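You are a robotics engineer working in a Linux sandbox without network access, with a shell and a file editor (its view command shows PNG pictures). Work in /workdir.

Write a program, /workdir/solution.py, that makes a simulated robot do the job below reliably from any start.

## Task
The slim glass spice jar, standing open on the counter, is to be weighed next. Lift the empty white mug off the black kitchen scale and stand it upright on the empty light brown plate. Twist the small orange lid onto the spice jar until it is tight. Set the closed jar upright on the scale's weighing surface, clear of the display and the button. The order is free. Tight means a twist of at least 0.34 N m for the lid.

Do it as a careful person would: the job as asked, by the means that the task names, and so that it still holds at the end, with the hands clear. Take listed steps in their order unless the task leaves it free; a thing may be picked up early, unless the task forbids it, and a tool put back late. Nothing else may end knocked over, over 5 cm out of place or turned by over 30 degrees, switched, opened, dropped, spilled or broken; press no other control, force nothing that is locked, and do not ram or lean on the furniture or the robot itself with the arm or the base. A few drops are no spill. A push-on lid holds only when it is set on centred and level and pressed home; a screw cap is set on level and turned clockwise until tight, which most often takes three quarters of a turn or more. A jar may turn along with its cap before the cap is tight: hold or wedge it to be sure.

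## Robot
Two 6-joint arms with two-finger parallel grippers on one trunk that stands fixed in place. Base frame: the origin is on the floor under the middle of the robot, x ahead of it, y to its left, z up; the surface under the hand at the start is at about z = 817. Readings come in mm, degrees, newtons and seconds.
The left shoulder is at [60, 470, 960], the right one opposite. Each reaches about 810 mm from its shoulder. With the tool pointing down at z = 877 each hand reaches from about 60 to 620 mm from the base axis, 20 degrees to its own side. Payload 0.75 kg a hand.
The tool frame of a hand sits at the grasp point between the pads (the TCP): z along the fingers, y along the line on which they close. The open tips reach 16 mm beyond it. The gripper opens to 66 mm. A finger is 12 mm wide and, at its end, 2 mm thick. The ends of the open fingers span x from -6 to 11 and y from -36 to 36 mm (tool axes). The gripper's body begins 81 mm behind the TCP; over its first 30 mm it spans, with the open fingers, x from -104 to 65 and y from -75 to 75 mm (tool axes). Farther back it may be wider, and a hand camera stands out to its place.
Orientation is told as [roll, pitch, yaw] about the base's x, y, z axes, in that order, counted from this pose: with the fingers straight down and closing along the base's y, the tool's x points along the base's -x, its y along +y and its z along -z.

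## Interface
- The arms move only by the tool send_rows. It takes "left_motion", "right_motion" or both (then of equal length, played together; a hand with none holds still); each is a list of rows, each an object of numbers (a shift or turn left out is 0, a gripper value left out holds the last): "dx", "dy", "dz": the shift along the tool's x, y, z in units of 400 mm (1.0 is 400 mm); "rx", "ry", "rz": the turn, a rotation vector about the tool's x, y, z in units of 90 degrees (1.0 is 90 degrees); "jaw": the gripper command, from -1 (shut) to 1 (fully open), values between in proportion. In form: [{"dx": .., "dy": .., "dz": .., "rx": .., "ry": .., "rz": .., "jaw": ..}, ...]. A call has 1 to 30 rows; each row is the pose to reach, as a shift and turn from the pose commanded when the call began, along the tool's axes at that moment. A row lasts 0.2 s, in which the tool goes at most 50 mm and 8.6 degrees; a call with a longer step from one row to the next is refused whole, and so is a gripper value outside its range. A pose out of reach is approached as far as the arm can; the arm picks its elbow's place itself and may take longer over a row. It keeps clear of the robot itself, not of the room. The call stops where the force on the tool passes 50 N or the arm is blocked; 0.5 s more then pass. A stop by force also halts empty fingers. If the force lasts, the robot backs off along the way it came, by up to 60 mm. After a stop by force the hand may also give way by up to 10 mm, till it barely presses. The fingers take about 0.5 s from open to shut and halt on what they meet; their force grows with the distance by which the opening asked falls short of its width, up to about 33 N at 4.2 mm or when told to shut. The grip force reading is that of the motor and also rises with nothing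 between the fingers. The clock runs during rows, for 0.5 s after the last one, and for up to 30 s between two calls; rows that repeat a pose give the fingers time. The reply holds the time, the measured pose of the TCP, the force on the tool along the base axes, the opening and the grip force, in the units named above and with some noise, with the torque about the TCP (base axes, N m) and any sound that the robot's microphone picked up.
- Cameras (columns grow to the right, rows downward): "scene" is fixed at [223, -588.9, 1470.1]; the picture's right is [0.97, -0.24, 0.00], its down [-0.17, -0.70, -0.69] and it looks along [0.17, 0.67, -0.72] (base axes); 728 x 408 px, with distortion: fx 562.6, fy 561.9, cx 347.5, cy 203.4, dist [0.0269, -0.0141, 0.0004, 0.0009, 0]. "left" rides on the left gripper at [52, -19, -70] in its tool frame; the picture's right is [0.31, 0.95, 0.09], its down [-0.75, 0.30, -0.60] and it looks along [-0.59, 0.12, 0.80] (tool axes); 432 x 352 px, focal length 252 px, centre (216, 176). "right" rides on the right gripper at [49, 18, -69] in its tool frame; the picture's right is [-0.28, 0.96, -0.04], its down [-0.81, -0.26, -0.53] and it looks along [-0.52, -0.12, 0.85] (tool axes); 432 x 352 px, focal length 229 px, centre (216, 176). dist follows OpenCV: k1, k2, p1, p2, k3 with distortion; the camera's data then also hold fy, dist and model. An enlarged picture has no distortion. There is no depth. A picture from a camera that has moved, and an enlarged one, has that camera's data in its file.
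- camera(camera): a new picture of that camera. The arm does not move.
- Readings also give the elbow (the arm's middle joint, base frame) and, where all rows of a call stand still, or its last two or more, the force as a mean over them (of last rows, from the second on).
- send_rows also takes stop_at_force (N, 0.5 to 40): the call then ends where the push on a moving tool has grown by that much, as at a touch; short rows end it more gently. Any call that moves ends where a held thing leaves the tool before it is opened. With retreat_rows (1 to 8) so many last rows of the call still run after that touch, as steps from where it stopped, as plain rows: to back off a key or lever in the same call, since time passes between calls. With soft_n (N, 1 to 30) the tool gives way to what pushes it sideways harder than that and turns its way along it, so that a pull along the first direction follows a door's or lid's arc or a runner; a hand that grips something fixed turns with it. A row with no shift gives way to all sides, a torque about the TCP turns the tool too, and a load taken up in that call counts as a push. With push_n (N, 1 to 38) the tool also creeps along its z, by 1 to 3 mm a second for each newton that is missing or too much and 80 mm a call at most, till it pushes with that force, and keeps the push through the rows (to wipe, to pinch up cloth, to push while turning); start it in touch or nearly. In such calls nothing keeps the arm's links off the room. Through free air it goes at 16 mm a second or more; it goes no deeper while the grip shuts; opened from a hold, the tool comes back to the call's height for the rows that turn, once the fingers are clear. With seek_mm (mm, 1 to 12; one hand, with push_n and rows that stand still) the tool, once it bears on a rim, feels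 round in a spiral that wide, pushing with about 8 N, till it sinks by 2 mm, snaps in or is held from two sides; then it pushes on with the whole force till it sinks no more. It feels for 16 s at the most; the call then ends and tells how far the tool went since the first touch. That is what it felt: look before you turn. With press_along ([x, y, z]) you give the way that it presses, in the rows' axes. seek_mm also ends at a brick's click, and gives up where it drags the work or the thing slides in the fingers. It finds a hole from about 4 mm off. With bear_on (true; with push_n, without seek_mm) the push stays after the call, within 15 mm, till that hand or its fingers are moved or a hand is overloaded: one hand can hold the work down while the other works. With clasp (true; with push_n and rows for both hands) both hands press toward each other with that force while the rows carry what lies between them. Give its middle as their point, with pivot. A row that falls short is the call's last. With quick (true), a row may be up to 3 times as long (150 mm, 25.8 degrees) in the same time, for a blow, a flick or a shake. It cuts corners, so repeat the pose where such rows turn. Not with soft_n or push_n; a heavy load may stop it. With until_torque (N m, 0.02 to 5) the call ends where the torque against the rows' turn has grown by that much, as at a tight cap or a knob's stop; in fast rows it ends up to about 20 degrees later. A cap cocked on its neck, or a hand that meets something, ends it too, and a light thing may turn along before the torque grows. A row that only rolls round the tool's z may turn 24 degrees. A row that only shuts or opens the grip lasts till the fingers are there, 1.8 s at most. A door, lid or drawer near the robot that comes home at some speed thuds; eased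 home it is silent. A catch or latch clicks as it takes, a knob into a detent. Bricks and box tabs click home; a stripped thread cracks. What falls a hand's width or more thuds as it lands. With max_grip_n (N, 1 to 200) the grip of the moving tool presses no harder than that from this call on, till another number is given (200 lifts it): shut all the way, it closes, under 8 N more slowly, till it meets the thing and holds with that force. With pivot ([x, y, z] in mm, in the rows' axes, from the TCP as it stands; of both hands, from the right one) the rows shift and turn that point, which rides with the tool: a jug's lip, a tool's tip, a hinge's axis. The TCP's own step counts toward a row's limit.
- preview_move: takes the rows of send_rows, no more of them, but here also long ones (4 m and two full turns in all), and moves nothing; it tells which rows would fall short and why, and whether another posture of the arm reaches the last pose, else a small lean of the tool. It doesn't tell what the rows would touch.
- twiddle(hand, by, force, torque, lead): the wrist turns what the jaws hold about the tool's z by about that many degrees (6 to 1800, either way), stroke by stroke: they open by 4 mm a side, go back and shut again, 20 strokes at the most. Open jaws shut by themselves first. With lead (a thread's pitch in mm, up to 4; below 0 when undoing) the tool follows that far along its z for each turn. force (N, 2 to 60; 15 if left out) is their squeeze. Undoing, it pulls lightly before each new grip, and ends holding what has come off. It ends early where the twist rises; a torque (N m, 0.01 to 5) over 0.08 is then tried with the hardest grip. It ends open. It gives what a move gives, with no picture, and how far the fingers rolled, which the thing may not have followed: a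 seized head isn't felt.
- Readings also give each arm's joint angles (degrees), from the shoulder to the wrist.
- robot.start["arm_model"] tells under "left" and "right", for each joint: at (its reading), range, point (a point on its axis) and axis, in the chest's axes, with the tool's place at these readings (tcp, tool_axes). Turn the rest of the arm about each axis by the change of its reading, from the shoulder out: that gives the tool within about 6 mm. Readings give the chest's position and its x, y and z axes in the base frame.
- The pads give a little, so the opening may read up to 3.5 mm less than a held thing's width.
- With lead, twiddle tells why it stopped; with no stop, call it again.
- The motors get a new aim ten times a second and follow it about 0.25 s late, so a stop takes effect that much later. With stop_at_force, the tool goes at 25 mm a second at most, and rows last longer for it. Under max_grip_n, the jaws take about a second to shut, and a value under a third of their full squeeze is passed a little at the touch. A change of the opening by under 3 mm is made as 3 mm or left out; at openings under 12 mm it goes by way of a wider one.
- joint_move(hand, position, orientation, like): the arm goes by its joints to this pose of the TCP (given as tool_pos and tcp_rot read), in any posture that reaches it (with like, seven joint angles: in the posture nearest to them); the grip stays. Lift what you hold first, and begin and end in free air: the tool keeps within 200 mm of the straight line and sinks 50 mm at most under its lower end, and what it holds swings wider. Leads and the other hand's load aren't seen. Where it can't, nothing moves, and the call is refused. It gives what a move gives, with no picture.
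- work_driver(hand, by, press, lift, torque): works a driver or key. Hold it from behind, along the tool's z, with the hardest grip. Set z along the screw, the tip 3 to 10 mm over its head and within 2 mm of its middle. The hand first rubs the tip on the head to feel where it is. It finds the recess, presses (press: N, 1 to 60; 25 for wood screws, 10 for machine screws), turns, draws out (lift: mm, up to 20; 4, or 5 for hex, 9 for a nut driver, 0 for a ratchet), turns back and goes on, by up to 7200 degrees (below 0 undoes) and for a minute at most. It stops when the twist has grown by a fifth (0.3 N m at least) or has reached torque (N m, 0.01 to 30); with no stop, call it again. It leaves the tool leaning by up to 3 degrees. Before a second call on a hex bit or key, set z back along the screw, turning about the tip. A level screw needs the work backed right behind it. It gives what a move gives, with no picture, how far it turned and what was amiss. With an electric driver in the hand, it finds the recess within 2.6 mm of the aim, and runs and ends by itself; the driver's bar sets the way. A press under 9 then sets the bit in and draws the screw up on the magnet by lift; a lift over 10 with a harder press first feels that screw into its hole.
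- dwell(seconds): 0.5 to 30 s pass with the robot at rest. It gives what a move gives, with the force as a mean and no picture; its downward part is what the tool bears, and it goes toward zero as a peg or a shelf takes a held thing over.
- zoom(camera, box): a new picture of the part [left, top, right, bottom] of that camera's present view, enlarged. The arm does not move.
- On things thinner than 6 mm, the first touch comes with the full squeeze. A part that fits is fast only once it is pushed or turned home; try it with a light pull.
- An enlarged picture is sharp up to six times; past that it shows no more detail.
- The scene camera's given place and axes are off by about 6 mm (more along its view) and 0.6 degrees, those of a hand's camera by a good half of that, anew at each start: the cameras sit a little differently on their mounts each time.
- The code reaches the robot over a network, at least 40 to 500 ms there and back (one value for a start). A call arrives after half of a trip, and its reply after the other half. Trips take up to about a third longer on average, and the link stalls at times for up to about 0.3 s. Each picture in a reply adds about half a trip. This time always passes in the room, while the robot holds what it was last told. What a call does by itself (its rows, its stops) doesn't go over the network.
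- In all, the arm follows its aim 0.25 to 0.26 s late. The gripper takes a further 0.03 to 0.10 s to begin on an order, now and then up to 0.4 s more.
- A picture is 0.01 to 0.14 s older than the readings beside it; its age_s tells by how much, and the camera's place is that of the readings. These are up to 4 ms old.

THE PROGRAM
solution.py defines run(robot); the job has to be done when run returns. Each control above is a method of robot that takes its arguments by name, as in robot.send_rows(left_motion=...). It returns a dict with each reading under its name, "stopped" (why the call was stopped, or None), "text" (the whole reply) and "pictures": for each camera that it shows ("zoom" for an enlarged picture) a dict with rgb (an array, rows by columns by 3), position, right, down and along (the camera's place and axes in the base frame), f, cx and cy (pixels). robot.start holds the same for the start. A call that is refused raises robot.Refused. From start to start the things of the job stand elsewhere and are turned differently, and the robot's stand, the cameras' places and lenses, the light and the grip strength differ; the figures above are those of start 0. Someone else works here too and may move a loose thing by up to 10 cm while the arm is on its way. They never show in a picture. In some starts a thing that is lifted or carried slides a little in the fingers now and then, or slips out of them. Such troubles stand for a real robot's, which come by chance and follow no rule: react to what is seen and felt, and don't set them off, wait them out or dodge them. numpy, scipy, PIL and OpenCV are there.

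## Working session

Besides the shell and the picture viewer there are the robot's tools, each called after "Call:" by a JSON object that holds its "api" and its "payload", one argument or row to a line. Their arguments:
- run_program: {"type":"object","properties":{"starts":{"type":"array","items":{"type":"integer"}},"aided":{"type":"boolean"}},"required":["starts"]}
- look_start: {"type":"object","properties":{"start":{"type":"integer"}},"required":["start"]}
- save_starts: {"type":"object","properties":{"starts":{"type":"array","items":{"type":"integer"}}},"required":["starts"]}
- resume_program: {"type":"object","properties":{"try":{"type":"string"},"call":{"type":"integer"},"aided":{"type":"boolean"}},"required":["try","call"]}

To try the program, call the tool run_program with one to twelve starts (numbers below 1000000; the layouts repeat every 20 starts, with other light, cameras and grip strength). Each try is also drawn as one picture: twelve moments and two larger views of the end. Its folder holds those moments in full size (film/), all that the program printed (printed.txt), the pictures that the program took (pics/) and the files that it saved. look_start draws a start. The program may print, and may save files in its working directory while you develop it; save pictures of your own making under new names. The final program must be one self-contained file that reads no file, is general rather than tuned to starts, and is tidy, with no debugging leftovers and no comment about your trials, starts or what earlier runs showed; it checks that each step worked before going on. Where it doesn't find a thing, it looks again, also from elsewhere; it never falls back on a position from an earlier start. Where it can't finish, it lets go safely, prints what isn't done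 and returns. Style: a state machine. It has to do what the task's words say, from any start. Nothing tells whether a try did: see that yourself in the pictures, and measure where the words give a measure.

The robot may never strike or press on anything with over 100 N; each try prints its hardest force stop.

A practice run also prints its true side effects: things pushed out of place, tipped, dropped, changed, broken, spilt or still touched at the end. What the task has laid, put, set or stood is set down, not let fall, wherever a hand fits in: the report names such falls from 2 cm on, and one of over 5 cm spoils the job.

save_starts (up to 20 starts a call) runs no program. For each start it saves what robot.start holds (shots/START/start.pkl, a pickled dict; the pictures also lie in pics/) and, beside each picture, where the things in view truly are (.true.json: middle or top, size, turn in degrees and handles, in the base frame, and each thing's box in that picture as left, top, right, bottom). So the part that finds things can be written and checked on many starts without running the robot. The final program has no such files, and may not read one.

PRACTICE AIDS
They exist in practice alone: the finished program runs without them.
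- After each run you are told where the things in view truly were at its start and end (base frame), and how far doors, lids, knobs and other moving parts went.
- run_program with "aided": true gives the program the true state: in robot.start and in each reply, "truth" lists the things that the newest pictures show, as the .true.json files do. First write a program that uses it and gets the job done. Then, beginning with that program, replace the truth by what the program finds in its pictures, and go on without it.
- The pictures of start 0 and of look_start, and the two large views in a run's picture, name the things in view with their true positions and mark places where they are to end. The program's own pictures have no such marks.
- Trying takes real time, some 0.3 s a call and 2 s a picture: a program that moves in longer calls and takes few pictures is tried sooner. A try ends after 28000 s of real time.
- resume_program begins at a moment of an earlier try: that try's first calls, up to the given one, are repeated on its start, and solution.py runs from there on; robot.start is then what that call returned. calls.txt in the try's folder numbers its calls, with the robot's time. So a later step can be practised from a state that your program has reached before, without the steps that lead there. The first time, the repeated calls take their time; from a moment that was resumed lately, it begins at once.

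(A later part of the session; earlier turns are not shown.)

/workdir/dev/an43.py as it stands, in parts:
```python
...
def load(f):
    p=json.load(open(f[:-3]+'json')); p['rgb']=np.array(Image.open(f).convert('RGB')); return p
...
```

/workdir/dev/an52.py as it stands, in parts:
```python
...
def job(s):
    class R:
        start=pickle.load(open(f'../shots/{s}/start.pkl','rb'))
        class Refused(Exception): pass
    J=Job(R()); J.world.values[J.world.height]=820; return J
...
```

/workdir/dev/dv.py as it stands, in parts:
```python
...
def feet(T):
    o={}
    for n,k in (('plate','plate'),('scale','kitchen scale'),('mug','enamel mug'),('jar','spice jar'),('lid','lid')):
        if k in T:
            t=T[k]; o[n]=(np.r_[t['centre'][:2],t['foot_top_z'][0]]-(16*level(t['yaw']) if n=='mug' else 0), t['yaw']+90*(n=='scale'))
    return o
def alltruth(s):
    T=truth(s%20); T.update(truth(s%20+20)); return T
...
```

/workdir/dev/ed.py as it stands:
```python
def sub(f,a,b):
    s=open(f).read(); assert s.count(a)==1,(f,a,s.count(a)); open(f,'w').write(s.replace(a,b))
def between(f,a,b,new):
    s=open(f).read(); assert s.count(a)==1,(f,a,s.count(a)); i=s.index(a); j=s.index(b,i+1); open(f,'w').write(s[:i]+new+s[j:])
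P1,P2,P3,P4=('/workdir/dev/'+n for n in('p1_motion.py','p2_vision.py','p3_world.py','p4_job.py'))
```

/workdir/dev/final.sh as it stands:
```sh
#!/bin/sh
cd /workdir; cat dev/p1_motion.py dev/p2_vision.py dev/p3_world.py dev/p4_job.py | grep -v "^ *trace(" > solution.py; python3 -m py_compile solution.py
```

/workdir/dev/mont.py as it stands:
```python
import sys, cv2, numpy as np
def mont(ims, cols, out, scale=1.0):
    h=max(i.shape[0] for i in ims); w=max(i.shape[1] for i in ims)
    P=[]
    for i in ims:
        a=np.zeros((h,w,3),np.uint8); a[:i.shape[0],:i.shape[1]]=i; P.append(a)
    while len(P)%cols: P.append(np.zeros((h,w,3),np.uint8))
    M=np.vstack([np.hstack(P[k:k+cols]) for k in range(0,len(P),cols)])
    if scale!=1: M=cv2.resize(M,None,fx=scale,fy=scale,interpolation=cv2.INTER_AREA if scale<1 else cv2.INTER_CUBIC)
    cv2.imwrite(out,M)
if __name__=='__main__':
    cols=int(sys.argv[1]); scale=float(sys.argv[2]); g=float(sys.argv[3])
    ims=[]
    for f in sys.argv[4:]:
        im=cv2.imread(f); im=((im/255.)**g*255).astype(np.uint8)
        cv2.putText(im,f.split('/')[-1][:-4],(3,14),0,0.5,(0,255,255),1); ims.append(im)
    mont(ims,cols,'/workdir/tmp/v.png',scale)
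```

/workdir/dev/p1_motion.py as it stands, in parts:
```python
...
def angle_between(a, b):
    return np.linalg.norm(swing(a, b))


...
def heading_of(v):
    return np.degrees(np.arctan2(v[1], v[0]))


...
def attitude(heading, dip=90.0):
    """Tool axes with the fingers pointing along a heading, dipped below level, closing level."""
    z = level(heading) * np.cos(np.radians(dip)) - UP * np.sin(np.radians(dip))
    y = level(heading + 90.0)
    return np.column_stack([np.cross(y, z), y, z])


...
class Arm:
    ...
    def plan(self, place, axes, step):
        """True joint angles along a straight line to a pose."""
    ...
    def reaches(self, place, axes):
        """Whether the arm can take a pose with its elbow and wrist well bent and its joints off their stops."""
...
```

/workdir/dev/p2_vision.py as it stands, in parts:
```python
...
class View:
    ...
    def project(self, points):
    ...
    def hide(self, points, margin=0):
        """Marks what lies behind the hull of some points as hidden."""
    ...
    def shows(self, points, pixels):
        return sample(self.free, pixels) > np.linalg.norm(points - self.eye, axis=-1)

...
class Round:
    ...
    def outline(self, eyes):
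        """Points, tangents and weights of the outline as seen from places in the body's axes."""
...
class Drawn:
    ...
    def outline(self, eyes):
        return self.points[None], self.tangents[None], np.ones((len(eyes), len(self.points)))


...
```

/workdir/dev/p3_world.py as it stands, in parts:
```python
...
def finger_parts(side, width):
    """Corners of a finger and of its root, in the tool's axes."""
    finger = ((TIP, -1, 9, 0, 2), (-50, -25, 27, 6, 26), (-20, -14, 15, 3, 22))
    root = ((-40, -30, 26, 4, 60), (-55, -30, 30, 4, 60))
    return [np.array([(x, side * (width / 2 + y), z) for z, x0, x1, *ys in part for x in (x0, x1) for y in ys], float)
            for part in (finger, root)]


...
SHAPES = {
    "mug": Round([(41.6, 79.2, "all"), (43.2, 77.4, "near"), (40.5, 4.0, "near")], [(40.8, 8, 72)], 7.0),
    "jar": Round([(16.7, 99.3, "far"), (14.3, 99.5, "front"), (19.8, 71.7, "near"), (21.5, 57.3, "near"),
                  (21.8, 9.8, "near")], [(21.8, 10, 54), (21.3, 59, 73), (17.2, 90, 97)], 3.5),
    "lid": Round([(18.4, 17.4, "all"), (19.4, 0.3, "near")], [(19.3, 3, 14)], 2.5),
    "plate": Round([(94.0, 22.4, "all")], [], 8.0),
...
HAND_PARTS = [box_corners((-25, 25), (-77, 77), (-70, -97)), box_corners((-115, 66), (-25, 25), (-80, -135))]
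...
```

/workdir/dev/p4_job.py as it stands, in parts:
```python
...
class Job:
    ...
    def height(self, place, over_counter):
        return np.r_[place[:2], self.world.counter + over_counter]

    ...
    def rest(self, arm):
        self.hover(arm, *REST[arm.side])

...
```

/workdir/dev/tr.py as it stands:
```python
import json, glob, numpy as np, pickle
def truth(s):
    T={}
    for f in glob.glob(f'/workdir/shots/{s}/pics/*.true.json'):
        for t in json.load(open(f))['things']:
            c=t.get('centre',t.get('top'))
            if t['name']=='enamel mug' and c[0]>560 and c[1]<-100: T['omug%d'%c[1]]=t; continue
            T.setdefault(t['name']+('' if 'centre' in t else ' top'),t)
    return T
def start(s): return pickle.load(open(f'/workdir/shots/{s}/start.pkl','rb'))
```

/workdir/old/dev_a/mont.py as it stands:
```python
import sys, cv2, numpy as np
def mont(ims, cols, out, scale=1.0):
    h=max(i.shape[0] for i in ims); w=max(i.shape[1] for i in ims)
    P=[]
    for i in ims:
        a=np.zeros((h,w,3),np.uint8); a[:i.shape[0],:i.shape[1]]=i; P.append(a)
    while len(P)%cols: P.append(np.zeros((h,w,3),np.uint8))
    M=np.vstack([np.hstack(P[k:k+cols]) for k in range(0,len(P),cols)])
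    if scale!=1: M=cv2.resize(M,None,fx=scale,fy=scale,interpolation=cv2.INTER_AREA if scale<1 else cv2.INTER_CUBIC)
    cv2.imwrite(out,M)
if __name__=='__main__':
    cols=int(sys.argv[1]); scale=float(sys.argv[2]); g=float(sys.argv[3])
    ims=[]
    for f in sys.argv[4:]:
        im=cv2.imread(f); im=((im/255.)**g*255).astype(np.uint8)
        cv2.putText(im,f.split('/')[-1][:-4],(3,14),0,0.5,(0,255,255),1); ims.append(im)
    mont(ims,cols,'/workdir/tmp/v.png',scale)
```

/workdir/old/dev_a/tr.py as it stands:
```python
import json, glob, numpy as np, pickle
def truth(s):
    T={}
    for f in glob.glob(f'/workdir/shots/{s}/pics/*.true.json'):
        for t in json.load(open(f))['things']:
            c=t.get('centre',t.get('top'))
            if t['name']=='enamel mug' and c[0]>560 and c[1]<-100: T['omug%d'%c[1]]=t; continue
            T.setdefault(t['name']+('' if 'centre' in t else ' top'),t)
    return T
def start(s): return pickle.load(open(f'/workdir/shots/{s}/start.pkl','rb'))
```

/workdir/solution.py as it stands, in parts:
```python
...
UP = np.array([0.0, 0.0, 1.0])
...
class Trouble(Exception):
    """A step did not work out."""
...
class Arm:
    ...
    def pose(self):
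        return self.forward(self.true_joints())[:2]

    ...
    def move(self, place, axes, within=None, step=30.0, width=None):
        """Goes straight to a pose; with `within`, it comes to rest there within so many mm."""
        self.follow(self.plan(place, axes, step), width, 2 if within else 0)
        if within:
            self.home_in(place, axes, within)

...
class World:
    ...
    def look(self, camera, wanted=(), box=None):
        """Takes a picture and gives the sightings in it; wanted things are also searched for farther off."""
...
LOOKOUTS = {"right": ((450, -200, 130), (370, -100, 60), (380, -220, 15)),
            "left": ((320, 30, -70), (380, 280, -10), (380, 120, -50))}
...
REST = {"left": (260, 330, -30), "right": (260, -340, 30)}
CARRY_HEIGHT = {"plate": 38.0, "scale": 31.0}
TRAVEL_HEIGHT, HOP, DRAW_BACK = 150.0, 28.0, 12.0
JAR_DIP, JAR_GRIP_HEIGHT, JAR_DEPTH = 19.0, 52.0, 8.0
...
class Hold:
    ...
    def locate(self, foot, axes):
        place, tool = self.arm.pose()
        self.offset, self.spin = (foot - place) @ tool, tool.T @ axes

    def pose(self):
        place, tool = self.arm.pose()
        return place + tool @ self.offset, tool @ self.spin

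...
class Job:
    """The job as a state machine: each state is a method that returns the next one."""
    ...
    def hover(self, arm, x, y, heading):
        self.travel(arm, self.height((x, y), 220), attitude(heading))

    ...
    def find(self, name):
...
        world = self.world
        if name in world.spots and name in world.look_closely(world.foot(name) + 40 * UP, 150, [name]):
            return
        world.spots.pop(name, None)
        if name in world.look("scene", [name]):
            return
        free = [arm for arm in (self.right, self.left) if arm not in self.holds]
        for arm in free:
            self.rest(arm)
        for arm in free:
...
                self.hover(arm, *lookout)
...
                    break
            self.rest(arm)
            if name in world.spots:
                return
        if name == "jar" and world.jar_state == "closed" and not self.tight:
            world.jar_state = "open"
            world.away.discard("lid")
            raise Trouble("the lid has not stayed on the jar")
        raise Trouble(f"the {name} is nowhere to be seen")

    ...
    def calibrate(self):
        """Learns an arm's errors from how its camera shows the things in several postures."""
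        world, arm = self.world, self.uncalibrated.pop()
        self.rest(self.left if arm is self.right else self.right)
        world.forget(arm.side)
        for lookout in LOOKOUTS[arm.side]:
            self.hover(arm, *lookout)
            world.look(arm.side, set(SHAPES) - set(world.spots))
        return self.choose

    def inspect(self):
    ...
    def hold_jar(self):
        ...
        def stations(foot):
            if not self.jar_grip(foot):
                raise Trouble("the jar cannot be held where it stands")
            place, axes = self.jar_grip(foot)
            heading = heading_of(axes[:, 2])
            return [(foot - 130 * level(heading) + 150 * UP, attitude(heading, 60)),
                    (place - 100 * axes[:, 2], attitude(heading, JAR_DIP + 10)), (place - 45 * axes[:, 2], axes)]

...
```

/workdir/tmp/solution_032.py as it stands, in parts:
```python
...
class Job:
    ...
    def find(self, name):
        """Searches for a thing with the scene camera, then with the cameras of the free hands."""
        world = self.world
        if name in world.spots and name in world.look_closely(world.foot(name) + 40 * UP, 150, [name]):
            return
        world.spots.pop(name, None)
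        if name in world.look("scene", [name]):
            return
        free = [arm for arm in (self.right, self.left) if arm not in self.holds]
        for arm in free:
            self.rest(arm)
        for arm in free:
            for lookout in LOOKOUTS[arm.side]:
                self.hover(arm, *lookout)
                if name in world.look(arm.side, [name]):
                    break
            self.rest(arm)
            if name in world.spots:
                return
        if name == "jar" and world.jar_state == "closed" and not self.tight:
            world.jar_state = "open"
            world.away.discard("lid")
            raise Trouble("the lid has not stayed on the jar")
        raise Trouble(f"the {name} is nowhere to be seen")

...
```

```bash
cd /workdir/dev && cat > e61.py <<'EOF'
from ed import *
sub(P4,'''REST = {"left": (260, 330, -30), "right": (260, -340, 30)}
''','''NEAR_EDGE = {"left": (320, 160, 30), "right": (260, -160, -30)}
REST = {"left": (260, 330, -30), "right": (260, -340, 30)}
''')
sub(P4,'''        """Searches for a thing with the scene camera, then with the cameras of the free hands."""''','''        """Searches for a thing with the scene camera, then also with the free hands' cameras as they go from place to place."""''')
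sub(P4,'''            for lookout in LOOKOUTS[arm.side]:
                self.hover(arm, *lookout)
                if name in world.look(arm.side, [name]):
                    break
''','''            for lookout in (REST[arm.side], NEAR_EDGE[arm.side]) + LOOKOUTS[arm.side]:
                self.hover(arm, *lookout)
                if name in world.look(arm.side, [name]) or name in world.look("scene", [name]):
                    break
''')
EOF
python e61.py && sh final.sh && awk 'length>128' ../solution.py; awk '{ if (length>m) m=length } END {print m}' ../tmp/solution_032.py; diff ../tmp/solution_032.py ../solution.py
```

```text
125
578a579,584
> def lid_contrast(seen):
>     """How much warmer the side of the fitted jar's lid is than what shows just past its top."""
>     side, past = (warmth(seen, [(19, LID_SEAT + z) for z in heights], 0, 50) for heights in ((4, 9, 14), (21, 25, 29)))
>     return np.median(side) - max(np.median(past), 0.0) if len(side) and len(past) else 0.0
> 
> 
813c819
<         for _ in range(6):
---
>         for _ in range(10):
819c825,827
<         seen = best_of(found)
---
>         # The label's edge and the shoulder can pass for the lid's two edges, but not for its colour.
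>         tint = 0.3 if shape is JAR_SHAPES["closed", "beside"] else 0.0
>         seen = max(found, key=lambda s: s.merit + tint * lid_contrast(s), default=None)
944a953
> NEAR_EDGE = {"left": (320, 160, 30), "right": (260, -160, -30)}
963a973
>         self.first_offset = self.offset
1054c1064
<         """Searches for a thing with the scene camera, then with the cameras of the free hands."""
---
>         """Searches for a thing with the scene camera, then also with the free hands' cameras as they go from place to place."""
1065c1075
<             for lookout in LOOKOUTS[arm.side]:
---
>             for lookout in (REST[arm.side], NEAR_EDGE[arm.side]) + LOOKOUTS[arm.side]:
1067c1077
<                 if name in world.look(arm.side, [name]):
---
>                 if name in world.look(arm.side, [name]) or name in world.look("scene", [name]):
1112c1122
<         stalls = 0
---
>         hold, stalls = self.holds[arm], 0
1118c1128
<             if above < -18:
---
>             if above < -18 - np.linalg.norm(hold.offset - hold.first_offset):
1123,1124c1133,1134
<             self.holds[arm].check()
<         raise Trouble(f"nothing bears the {self.holds[arm].name}")
---
>             hold.check()
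>         raise Trouble(f"nothing bears the {hold.name}")
```

```bash
cd /workdir/dev && python - <<'EOF'
from ed import *
s=open(P4).read()
a='"""Searches for a thing with the scene camera, then also with the free hands\' cameras as they go from place to place."""'
if a in s: sub(P4,a,'"""Searches for a thing with the scene camera, then also with the free hands\' cameras from several places."""')
EOF
sh final.sh && cp ../solution.py ../tmp/solution_033.py && cat > x_err.py <<'EOF'


_set0 = Job.set_down; _n = []
def _set(self, arm, foot):
    hold = self.holds[arm]
    if hold.name == 'jar' and arm is self.left:
        _n.append(1)
        if len(_n) == 1:
            raise Trouble('TEST abandon')
        if len(_n) == 2:
            print('TEST wrong belief')
            f, a = hold.pose(); hold.locate(f - 30 * UP, a)
            p, m = arm.pose(); arm.move(p + 30 * UP, m, 3.0)
    return _set0(self, arm, foot)
Job.set_down = _set
EOF
cat x_err.py >> ../solution.py && python -m py_compile ../solution.py && echo ok
```

```text
ok
```

Call:
{"api": "run_program", "payload": {
  "starts": [134]
}}

```text
start 134: the program ran to its end; ended at 536 s after 412 calls; force stops 0; side effects: none; picture: runs/035_start134/film.png
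truly, at the start (base frame, mm): enamel mug middle [408.0, -35.0, 887.0], turned 85.0 degrees; plate top [366.0, 180.0, 838.0], turned 79.0 degrees; spice jar middle [278.0, -186.0, 879.0], turned -40.0 degrees; kitchen scale pan top [407.0, -50.0, 847.0], turned -95.0 degrees; kitchen scale middle [389.0, -49.0, 838.0], turned -95.0 degrees; plate middle [366.0, 180.0, 841.0], turned 79.0 degrees; kitchen scale tare button middle [298.0, -95.0, 849.0], slid to -0.0 (shut 0.0, open 2.0); teaspoon middle [548.0, -79.0, 837.0], turned 79.0 degrees; lid middle [444.0, -256.0, 838.0], turned 55.0 degrees; enamel mug middle [576.0, -413.0, 869.0], turned -142.0 degrees; enamel mug middle [577.0, -288.0, 869.0], turned 148.0 degrees; toaster cancel button middle [675.0, -102.0, 867.0], slid to -0.0 (shut 0.0, open 2.0); dish brush middle [296.0, -680.0, 849.0], turned 104.0 degrees; toaster browning dial middle [669.0, -162.0, 867.0], turned to 100.0 degrees (shut 0.0, open 250.0); timer dial middle [718.0, 238.0, 877.0], turned to 0.0 degrees (shut 0.0, open 355.0)
truly, at the end (base frame, mm): enamel mug middle [360.0, 189.0, 878.0], turned 89.0 degrees; spice jar middle [405.0, -52.0, 897.0], turned -48.0 degrees; kitchen scale pan top [407.0, -50.0, 847.0], turned -95.0 degrees; plate middle [368.0, 178.0, 841.0], turned 80.0 degrees; kitchen scale tare button middle [298.0, -95.0, 849.0], slid to -0.0 (shut 0.0, open 2.0); lid middle [405.0, -52.0, 942.0], turned 152.0 degrees; enamel mug middle [577.0, -288.0, 869.0], turned 148.0 degrees; enamel mug middle [576.0, -413.0, 869.0], turned -142.0 degrees; kitchen scale middle [389.0, -49.0, 838.0], turned -95.0 degrees; measuring jug middle [592.0, 435.0, 902.0], turned -124.0 degrees
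truly, parts that move: kitchen scale tare button slides from 0 (shut) to 2 (open) mm: -0 at the start, -0 to -0 on the way, -0 at the end; toaster cancel button slides from 0 (shut) to 2 (open) mm: -0 at the start, -0 to -0 on the way, -0 at the end; toaster browning dial turns from 0 (shut) to 250 (open) degrees: 100 at the start, 100 to 100 on the way, 100 at the end; timer dial turns from 0 (shut) to 355 (open) degrees: 0 at the start, 0 to 0 on the way, 0 at the end; toaster lever slides from 0 (shut) to 76 (open) mm: -0 at the start, -0 to -0 on the way, -0 at the end; kettle switch turns from 0 (shut) to 14 (open) degrees: 0 at the start, 0 to 0 on the way, 0 at the end; utensil drawer slides from 0 (shut) to 380 (open) mm: 0 at the start, 0 to 0 on the way, 0 at the end; right hob knob turns from 0 (shut) to 175 (open) degrees: 0 at the start, 0 to 0 on the way, 0 at the end
hold_jar: the jar is not where it was
hold_jar: the jar is not where it was
The lid is tight: it bore 0.79 N m after 280 degrees.
place_jar: TEST abandon
TEST wrong belief
The job is done.
```

```bash
cd /workdir && sh dev/final.sh && md5sum solution.py tmp/solution_033.py && grep -c TEST solution.py
```

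```text
6cfa0ccf6ec570d67e5f78eb4f5e2077  solution.py
6cfa0ccf6ec570d67e5f78eb4f5e2077  tmp/solution_033.py
0
```

```bash
cd /workdir && md5sum solution.py && ls runs/035_start134/pics | grep png | sed 's/.png//' | tr '\n' ' '; ls -d runs/03[3-9]*
```

```text
6cfa0ccf6ec570d67e5f78eb4f5e2077  solution.py
000_left 000_right 000_scene 003_scene 004_zoom 006_zoom 007_zoom 011_right 013_right 016_right 020_left 022_left 025_left 027_left 029_left 032_left 034_left 040_left 042_left 045_left 047_left 049_left 052_left 054_left 056_left 059_left 063_left 064_zoom 081_left 085_scene 086_zoom 087_scene 091_right 092_scene 094_right 095_scene 099_right 103_left 106_left 107_zoom 122_scene 123_zoom 124_scene 128_right 129_scene 131_right 132_scene 135_right 138_scene 142_right 143_scene 145_right 149_left 151_left 152_zoom 166_scene 167_zoom 168_scene 172_right 173_scene 175_right 176_scene 179_right 182_scene 186_right 187_scene 189_right 193_left 195_left 197_left 202_left 205_right 207_right 213_right 214_right 305_zoom 307_left 309_left 311_left 313_left 315_left 317_left 319_left 321_left 324_left 326_left 327_zoom 350_scene 351_zoom 352_scene 356_right 357_scene 359_right 361_zoom 362_scene 366_right 367_scene 369_right 370_scene 373_right 376_left 378_left 380_left 386_zoom 388_left 390_left 393_left 395_left 397_left 399_left 401_left 403_left 405_left 408_left 410_zoom 430_left 434_scene 435_zoom 436_zoom 437_scene 441_right 442_scene 444_right 445_scene 448_right runs/035_start134
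```

```bash
cd /workdir/dev && D=../runs/035_start134/pics && python - <<'EOF'
import cv2,numpy as np,json
from mont import mont
D='../runs/035_start134/pics/'
ims=[]
for n in '094_right 099_right 103_left 106_left 107_zoom 145_right 149_left 151_left 189_right 193_left 195_left 197_left'.split():
    im=cv2.resize(cv2.imread(D+n+'.png'),(432,352)); im=((im/255.)**.8*255).astype(np.uint8); cv2.putText(im,n,(3,14),0,.5,(0,255,255),2); ims.append(im)
    j=json.load(open(D+n+'.json')); print(n,j['position'],j['along'])
mont(ims,4,'../tmp/v.png',.9)
EOF
```

```text
094_right [224.6, -131.4, 1108.2] [0.4948, -0.3818, -0.7806]
099_right [472.4, -237.1, 1119.0] [-0.1929, 0.4012, -0.8955]
103_left [96.0, -77.6, 1020.0] [0.8729, -0.3774, -0.3093]
106_left [110.6, -90.9, 915.8] [0.8837, -0.4123, 0.2218]
107_zoom [256.2, -729.3, 1445.5] [0.0641, 0.8247, -0.5619]
145_right [223.6, -127.8, 1107.9] [0.4971, -0.3762, -0.7819]
149_left [97.9, -77.1, 1018.8] [0.8709, -0.3775, -0.3149]
151_left [110.3, -90.6, 914.6] [0.8852, -0.4082, 0.2229]
189_right [223.0, -128.7, 1109.4] [0.4973, -0.3789, -0.7805]
193_left [97.9, -78.5, 1015.1] [0.8707, -0.3767, -0.3163]
195_left [113.3, -90.7, 914.8] [0.8844, -0.4103, 0.2228]
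197_left [156.6, -121.8, 883.2] [0.8402, -0.3811, 0.3856]
```

View /workdir/tmp/v.png

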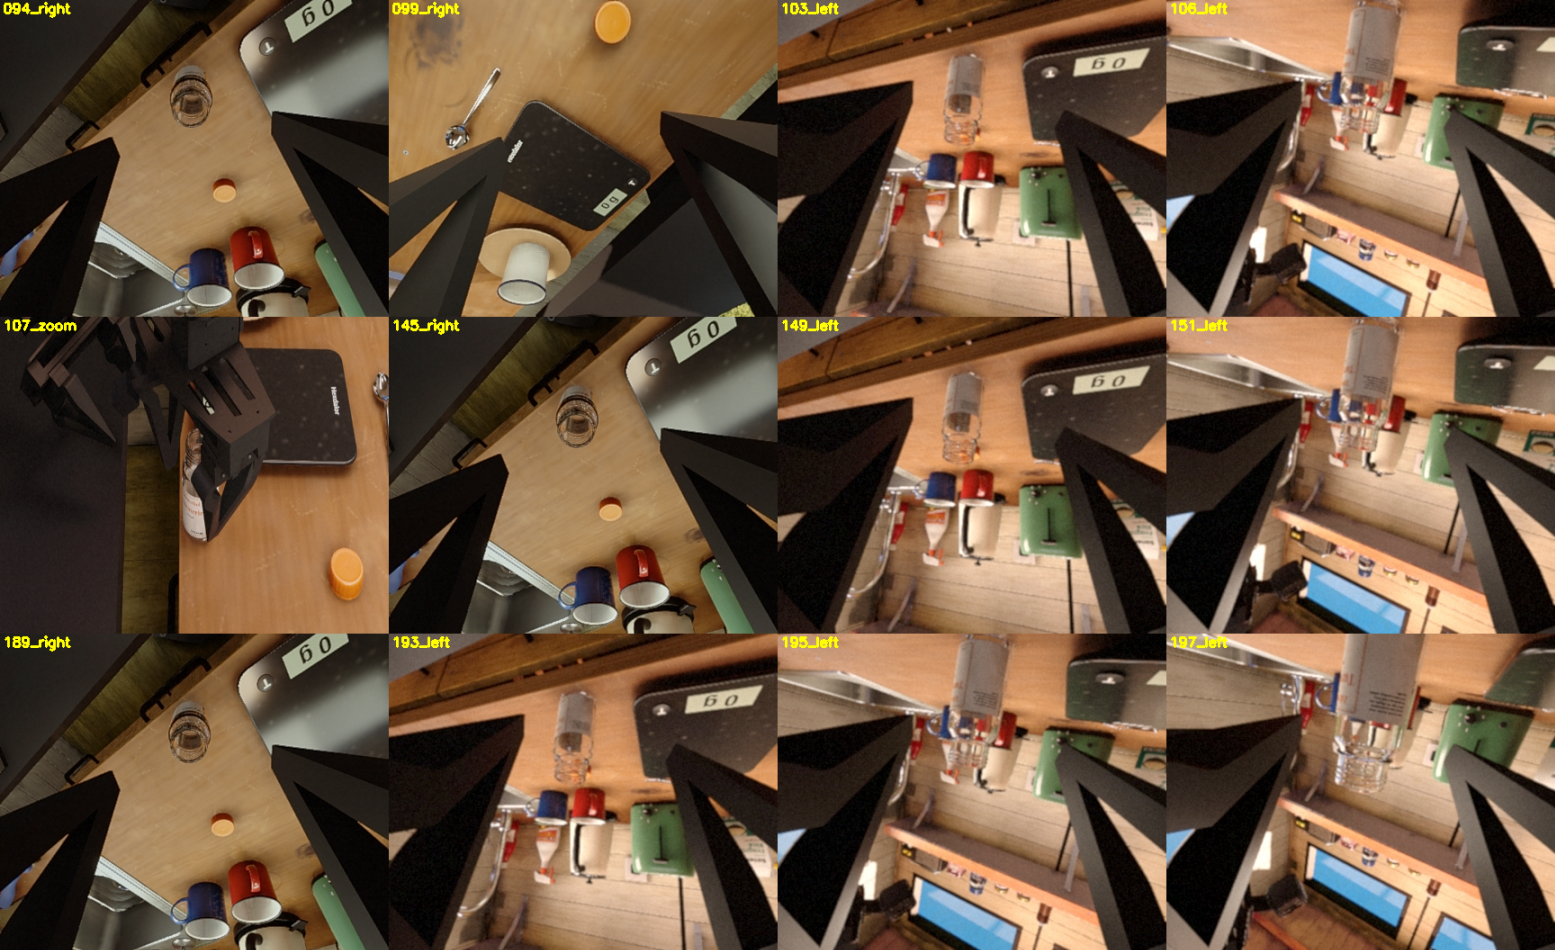

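```bash
cd /workdir/dev && export OMP_NUM_THREADS=1 && cat > an54.py <<'EOF'
from an52 import *
S=list(range(40))+list(range(110,140)); JJ=[job(s) for s in S]
E=np.array([J.world.scene.eye for J in JJ]); print('scene eye',E.min(0),np.median(E,0),E.max(0))
print('limits',JJ[0].right.limits.tolist())
def vis(J,s,rest):
    arm=J.right; axes=attitude(rest[2]); place=J.height(rest,220)
    if not arm.reaches(place,axes): return None
    wrist=place-arm.hand_length*axes[:,2]-arm.shoulder; d=np.linalg.norm(wrist)
    bend=np.arccos((arm.upper_arm**2+d**2-arm.forearm**2)/(2*arm.upper_arm*d))
    elbow=arm.shoulder+arm.upper_arm*attitude(heading_of(wrist),angle_between(UP,wrist)-np.degrees(bend)-90)[:,2]
    view=J.world.scene; view.free[3:-3,3:-3]=2500
    for part in finger_parts(1,66)+finger_parts(-1,66)+HAND_PARTS: view.hide(place+part@axes.T)
    chain=[place-100*axes[:,2],place-200*axes[:,2],elbow+30*UP,arm.shoulder]
    for a,b in zip(chain,chain[1:]): view.hide((np.linspace(a,b,6)[:,None]+32*np.vstack([view.axes.T,-view.axes.T])).reshape(-1,3))
    F=FF[s]; o=[]
    for n,foot in(('jar',F['jar'][0]),('lid',F['lid'][0]),('mug',F['mug'][0]),('mug',F['plate'][0]+8*UP),('plate',F['plate'][0])):
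        p,t,w=(a[0] for a in SHAPES[n].outline((view.eye-foot)[None])); p=p+foot; o.append((view.shows(p,view.project(p))*w).sum()/w.sum())
    return o
FF={s:feet(alltruth(s)) for s in S}
if __name__=='__main__':
  for rest in[(260,-340,30),(230,-340,30),(200,-340,40),(180,-320,50),(200,-280,50),(170,-280,60),(140,-280,70),(220,-400,20),(230,-470,0),(300,-470,0),(220,-560,-30),(200,-340,90),(200,-340,0)]:
    R=[vis(J,s,rest) for J,s in zip(JJ,S)]
    if R[0] is None: print(rest,'unreachable'); continue
    arm=JJ[0].right; q=arm.plan(JJ[0].height(rest,220),attitude(rest[2]),30)[-1]
    print(rest,'share >80% visible (jar, lid, mug on scale, mug on plate, plate):',(np.array(R)>.8).mean(0)*100,q)
EOF
python an54.py
```

```text
scene eye [-222.3 -729.3 1223.2] [ 689.4  314.9 1497.8] [1007.7  716.5 1907.2]
limits [[-175.0, 175.0], [-104.0, 70.0], [2.0, 178.0], [-175.0, 175.0], [-105.0, 126.0], [-175.0, 175.0]]
(260, -340, 30) share >80% visible (jar, lid, mug on scale, mug on plate, plate): [92.9 87.1 95.7 98.6 87.1] [ 33.  -22.7 116.5  -0.   86.2   3. ]
(230, -340, 30) share >80% visible (jar, lid, mug on scale, mug on plate, plate): [95.7 87.1 98.6 98.6 87.1] [ 37.4 -27.5 120.1   0.   87.4   7.4]
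(200, -340, 40) share >80% visible (jar, lid, mug on scale, mug on plate, plate): [ 97.1  85.7 100.   98.6  87.1] [ 42.9 -32.1 123.2  -0.   88.9   2.8]
(180, -320, 50) share >80% visible (jar, lid, mug on scale, mug on plate, plate): [ 90.   84.3  98.6 100.   88.6] [ 51.4 -31.9 123.1  -0.   88.8   1.3]
(200, -280, 50) share >80% visible (jar, lid, mug on scale, mug on plate, plate): [ 85.7  82.9  97.1 100.   87.1] [ 53.6 -23.2 116.9  -0.   86.3   3.6]
(170, -280, 60) share >80% visible (jar, lid, mug on scale, mug on plate, plate): [ 82.9  82.9  90.  100.   88.6] [ 60.  -26.4 119.4  -0.   87.1  -0.1]
(140, -280, 70) share >80% visible (jar, lid, mug on scale, mug on plate, plate): [ 84.3  85.7  90.  100.   88.6] [ 67.2 -29.  121.2  -0.   87.9  -2.9]
(220, -400, 20) share >80% visible (jar, lid, mug on scale, mug on plate, plate): [ 97.1  95.7  98.6 100.   88.6] [ 23.7 -35.4 125.3  -0.   90.2   3.6]
(230, -470, 0) share >80% visible (jar, lid, mug on scale, mug on plate, plate): [ 98.6  97.1 100.  100.   88.6] [  0.  -36.4 125.8  -0.   90.6  -0. ]
(300, -470, 0) share >80% visible (jar, lid, mug on scale, mug on plate, plate): [97.1 95.7 98.6 98.6 87.1] [  0.  -22.4 116.3  -0.   86.2  -0. ]
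(220, -560, -30) share >80% visible (jar, lid, mug on scale, mug on plate, plate): [100.   98.6 100.  100.   88.6] [-29.3 -33.6 124.2  -0.   89.4   0.6]
(200, -340, 90) share >80% visible (jar, lid, mug on scale, mug on plate, plate): [ 90.   84.3  98.6 100.   88.6] [ 42.9 -32.1 123.3  -0.   88.9 -47.1]
(200, -340, 0) share >80% visible (jar, lid, mug on scale, mug on plate, plate): [ 95.7  88.6 100.  100.   87.1] [ 42.9 -32.1 123.2   0.   88.9  42.8]
```

View /workdir/runs/035_start134/film.png

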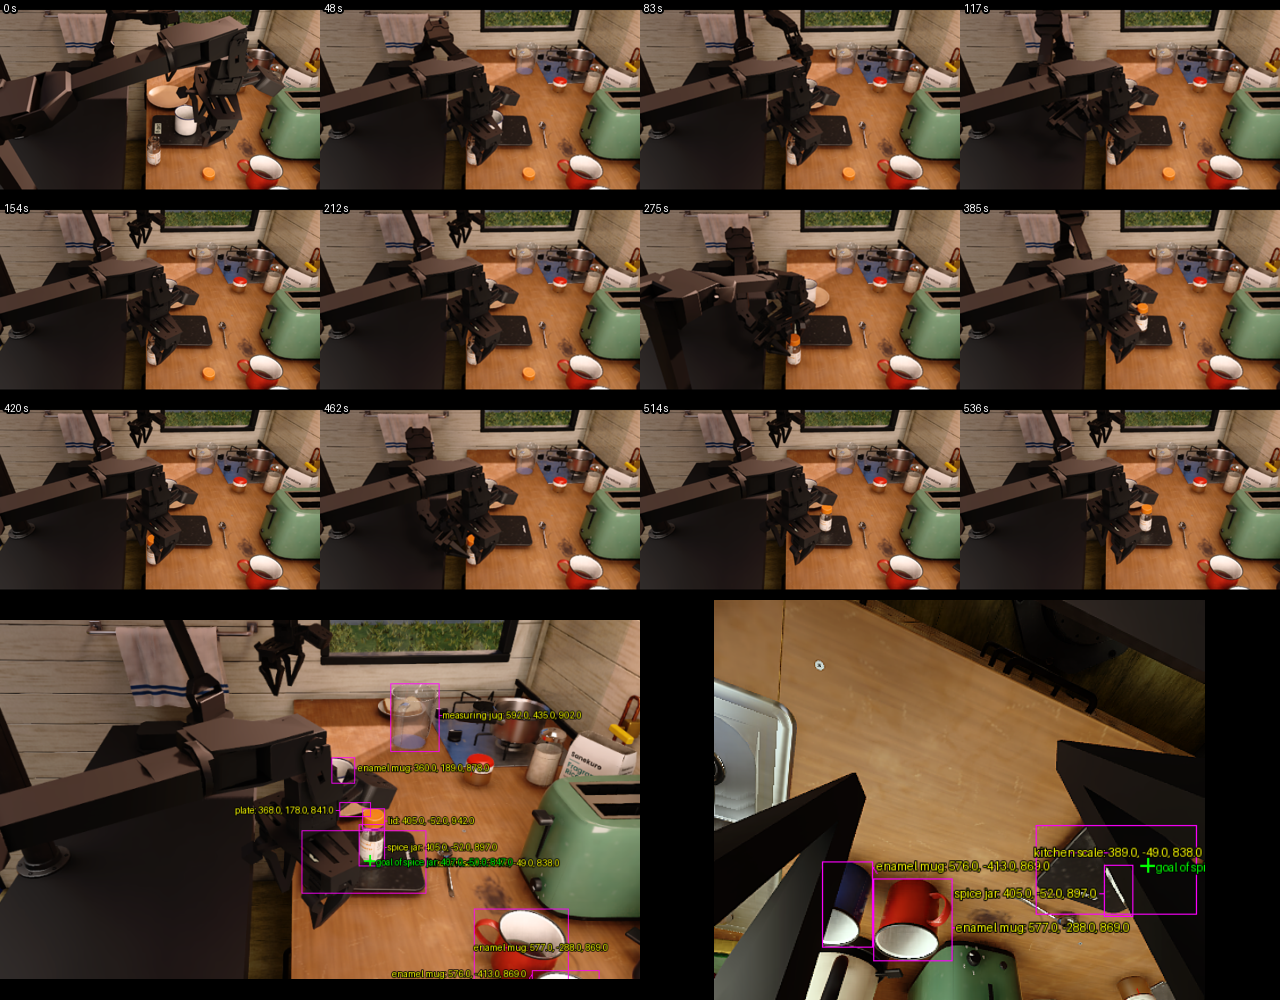

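```bash
cd /workdir/dev && export OMP_NUM_THREADS=1 && sed -e 's/arm=J.right; axes/arm=J.right if rest[1]<0 else J.left; axes/' -e 's/arm=JJ\[0\].right; q/arm=JJ[0].right if rest[1]<0 else JJ[0].left; q/' -e 's/for rest in\[.*\]:/for rest in[(230,-470,0),(230,-510,-10),(225,-540,-20),(260,330,-30),(230,400,-20),(230,470,0),(230,510,10),(225,540,20)]:/' an54.py > an55.py && python an55.py; python - <<'EOF'
import sys; sys.path.insert(0,'.')
from dv import *
import json
near={}
for f in glob.glob('../shots/*/pics/*.true.json'):
    T=json.load(open(f)); T=T if isinstance(T,list) else T.get('things',[])
    for t in T:
        if 'centre' in t and abs(t['centre'][1])>330 and 'foot_top_z' in t:
            near.setdefault(t['name'],[]).append(np.r_[t['centre'][:2],t['foot_top_z'][1]])
for n,P in near.items():
    P=np.array(P); print('%-22s'%n,len(P),'x>=%.0f'%P[:,0].min(),'y %.0f..%.0f'%(P[:,1].min(),P[:,1].max()),'top<=%.0f'%P[:,2].max())
EOF
```

```text
scene eye [-222.3 -729.3 1223.2] [ 689.4  314.9 1497.8] [1007.7  716.5 1907.2]
limits [[-175.0, 175.0], [-104.0, 70.0], [2.0, 178.0], [-175.0, 175.0], [-105.0, 126.0], [-175.0, 175.0]]
(230, -470, 0) share >80% visible (jar, lid, mug on scale, mug on plate, plate): [ 98.6  97.1 100.  100.   88.6] [  0.  -36.4 125.8  -0.   90.6  -0. ]
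(230, -510, -10) share >80% visible (jar, lid, mug on scale, mug on plate, plate): [ 98.6  97.1 100.  100.   88.6] [-13.2 -35.4 125.3  -0.   90.2  -3.3]
(225, -540, -20) share >80% visible (jar, lid, mug on scale, mug on plate, plate): [100.   98.6 100.  100.   88.6] [-23.  -34.5 124.7  -0.   89.8  -3. ]
(260, 330, -30) share >80% visible (jar, lid, mug on scale, mug on plate, plate): [95.7 97.1 94.3 92.9 82.9] [ 35.  -21.6 115.7   0.   86.    5. ]
(230, 400, -20) share >80% visible (jar, lid, mug on scale, mug on plate, plate): [98.6 95.7 94.3 91.4 82.9] [ 22.4 -33.5 124.2  -0.   89.4   2.4]
(230, 470, 0) share >80% visible (jar, lid, mug on scale, mug on plate, plate): [97.1 94.3 94.3 94.3 80. ] [ -0.  -36.4 125.8  -0.   90.6  -0. ]
(230, 510, 10) share >80% visible (jar, lid, mug on scale, mug on plate, plate): [97.1 94.3 95.7 95.7 81.4] [-13.3 -35.4 125.3  -0.   90.2  -3.3]
(225, 540, 20) share >80% visible (jar, lid, mug on scale, mug on plate, plate): [98.6 94.3 95.7 95.7 82.9] [-23.  -34.5 124.7  -0.   89.8  -3. ]
enamel mug             105 x>=574 y -434..-337 top<=910
dish brush             27 x>=296 y -684..-558 top<=869
side plate             9 x>=712 y 685..726 top<=849
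plate                  12 x>=359 y 332..333 top<=840
measuring jug          12 x>=553 y 506..569 top<=974
kitchen timer          9 x>=712 y 352..367 top<=857
```

```bash
cd /workdir/dev && cat > e62.py <<'EOF'
from ed import *
sub(P4,'NEAR_EDGE = {"left": (320, 160, 30), "right": (260, -160, -30)}','NEAR_EDGE = {"right": ((260, -340, 30), (260, -160, -30)), "left": ((260, 330, -30), (320, 160, 30))}')
sub(P4,'REST = {"left": (260, 330, -30), "right": (260, -340, 30)}','REST = {"right": (225, -540, -20), "left": (260, 330, -30)}')
sub(P4,'(REST[arm.side], NEAR_EDGE[arm.side]) + LOOKOUTS[arm.side]','NEAR_EDGE[arm.side] + LOOKOUTS[arm.side]')
sub(P4,'attitude(heading, JAR_DIP + 10)','attitude(heading, JAR_DIP + 16)')
EOF
python e62.py && sh final.sh && cp ../solution.py ../tmp/solution_036.py && md5sum ../solution.py
```

```text
f197a87e664daaee818236fbddb6f29c  ../solution.py
```

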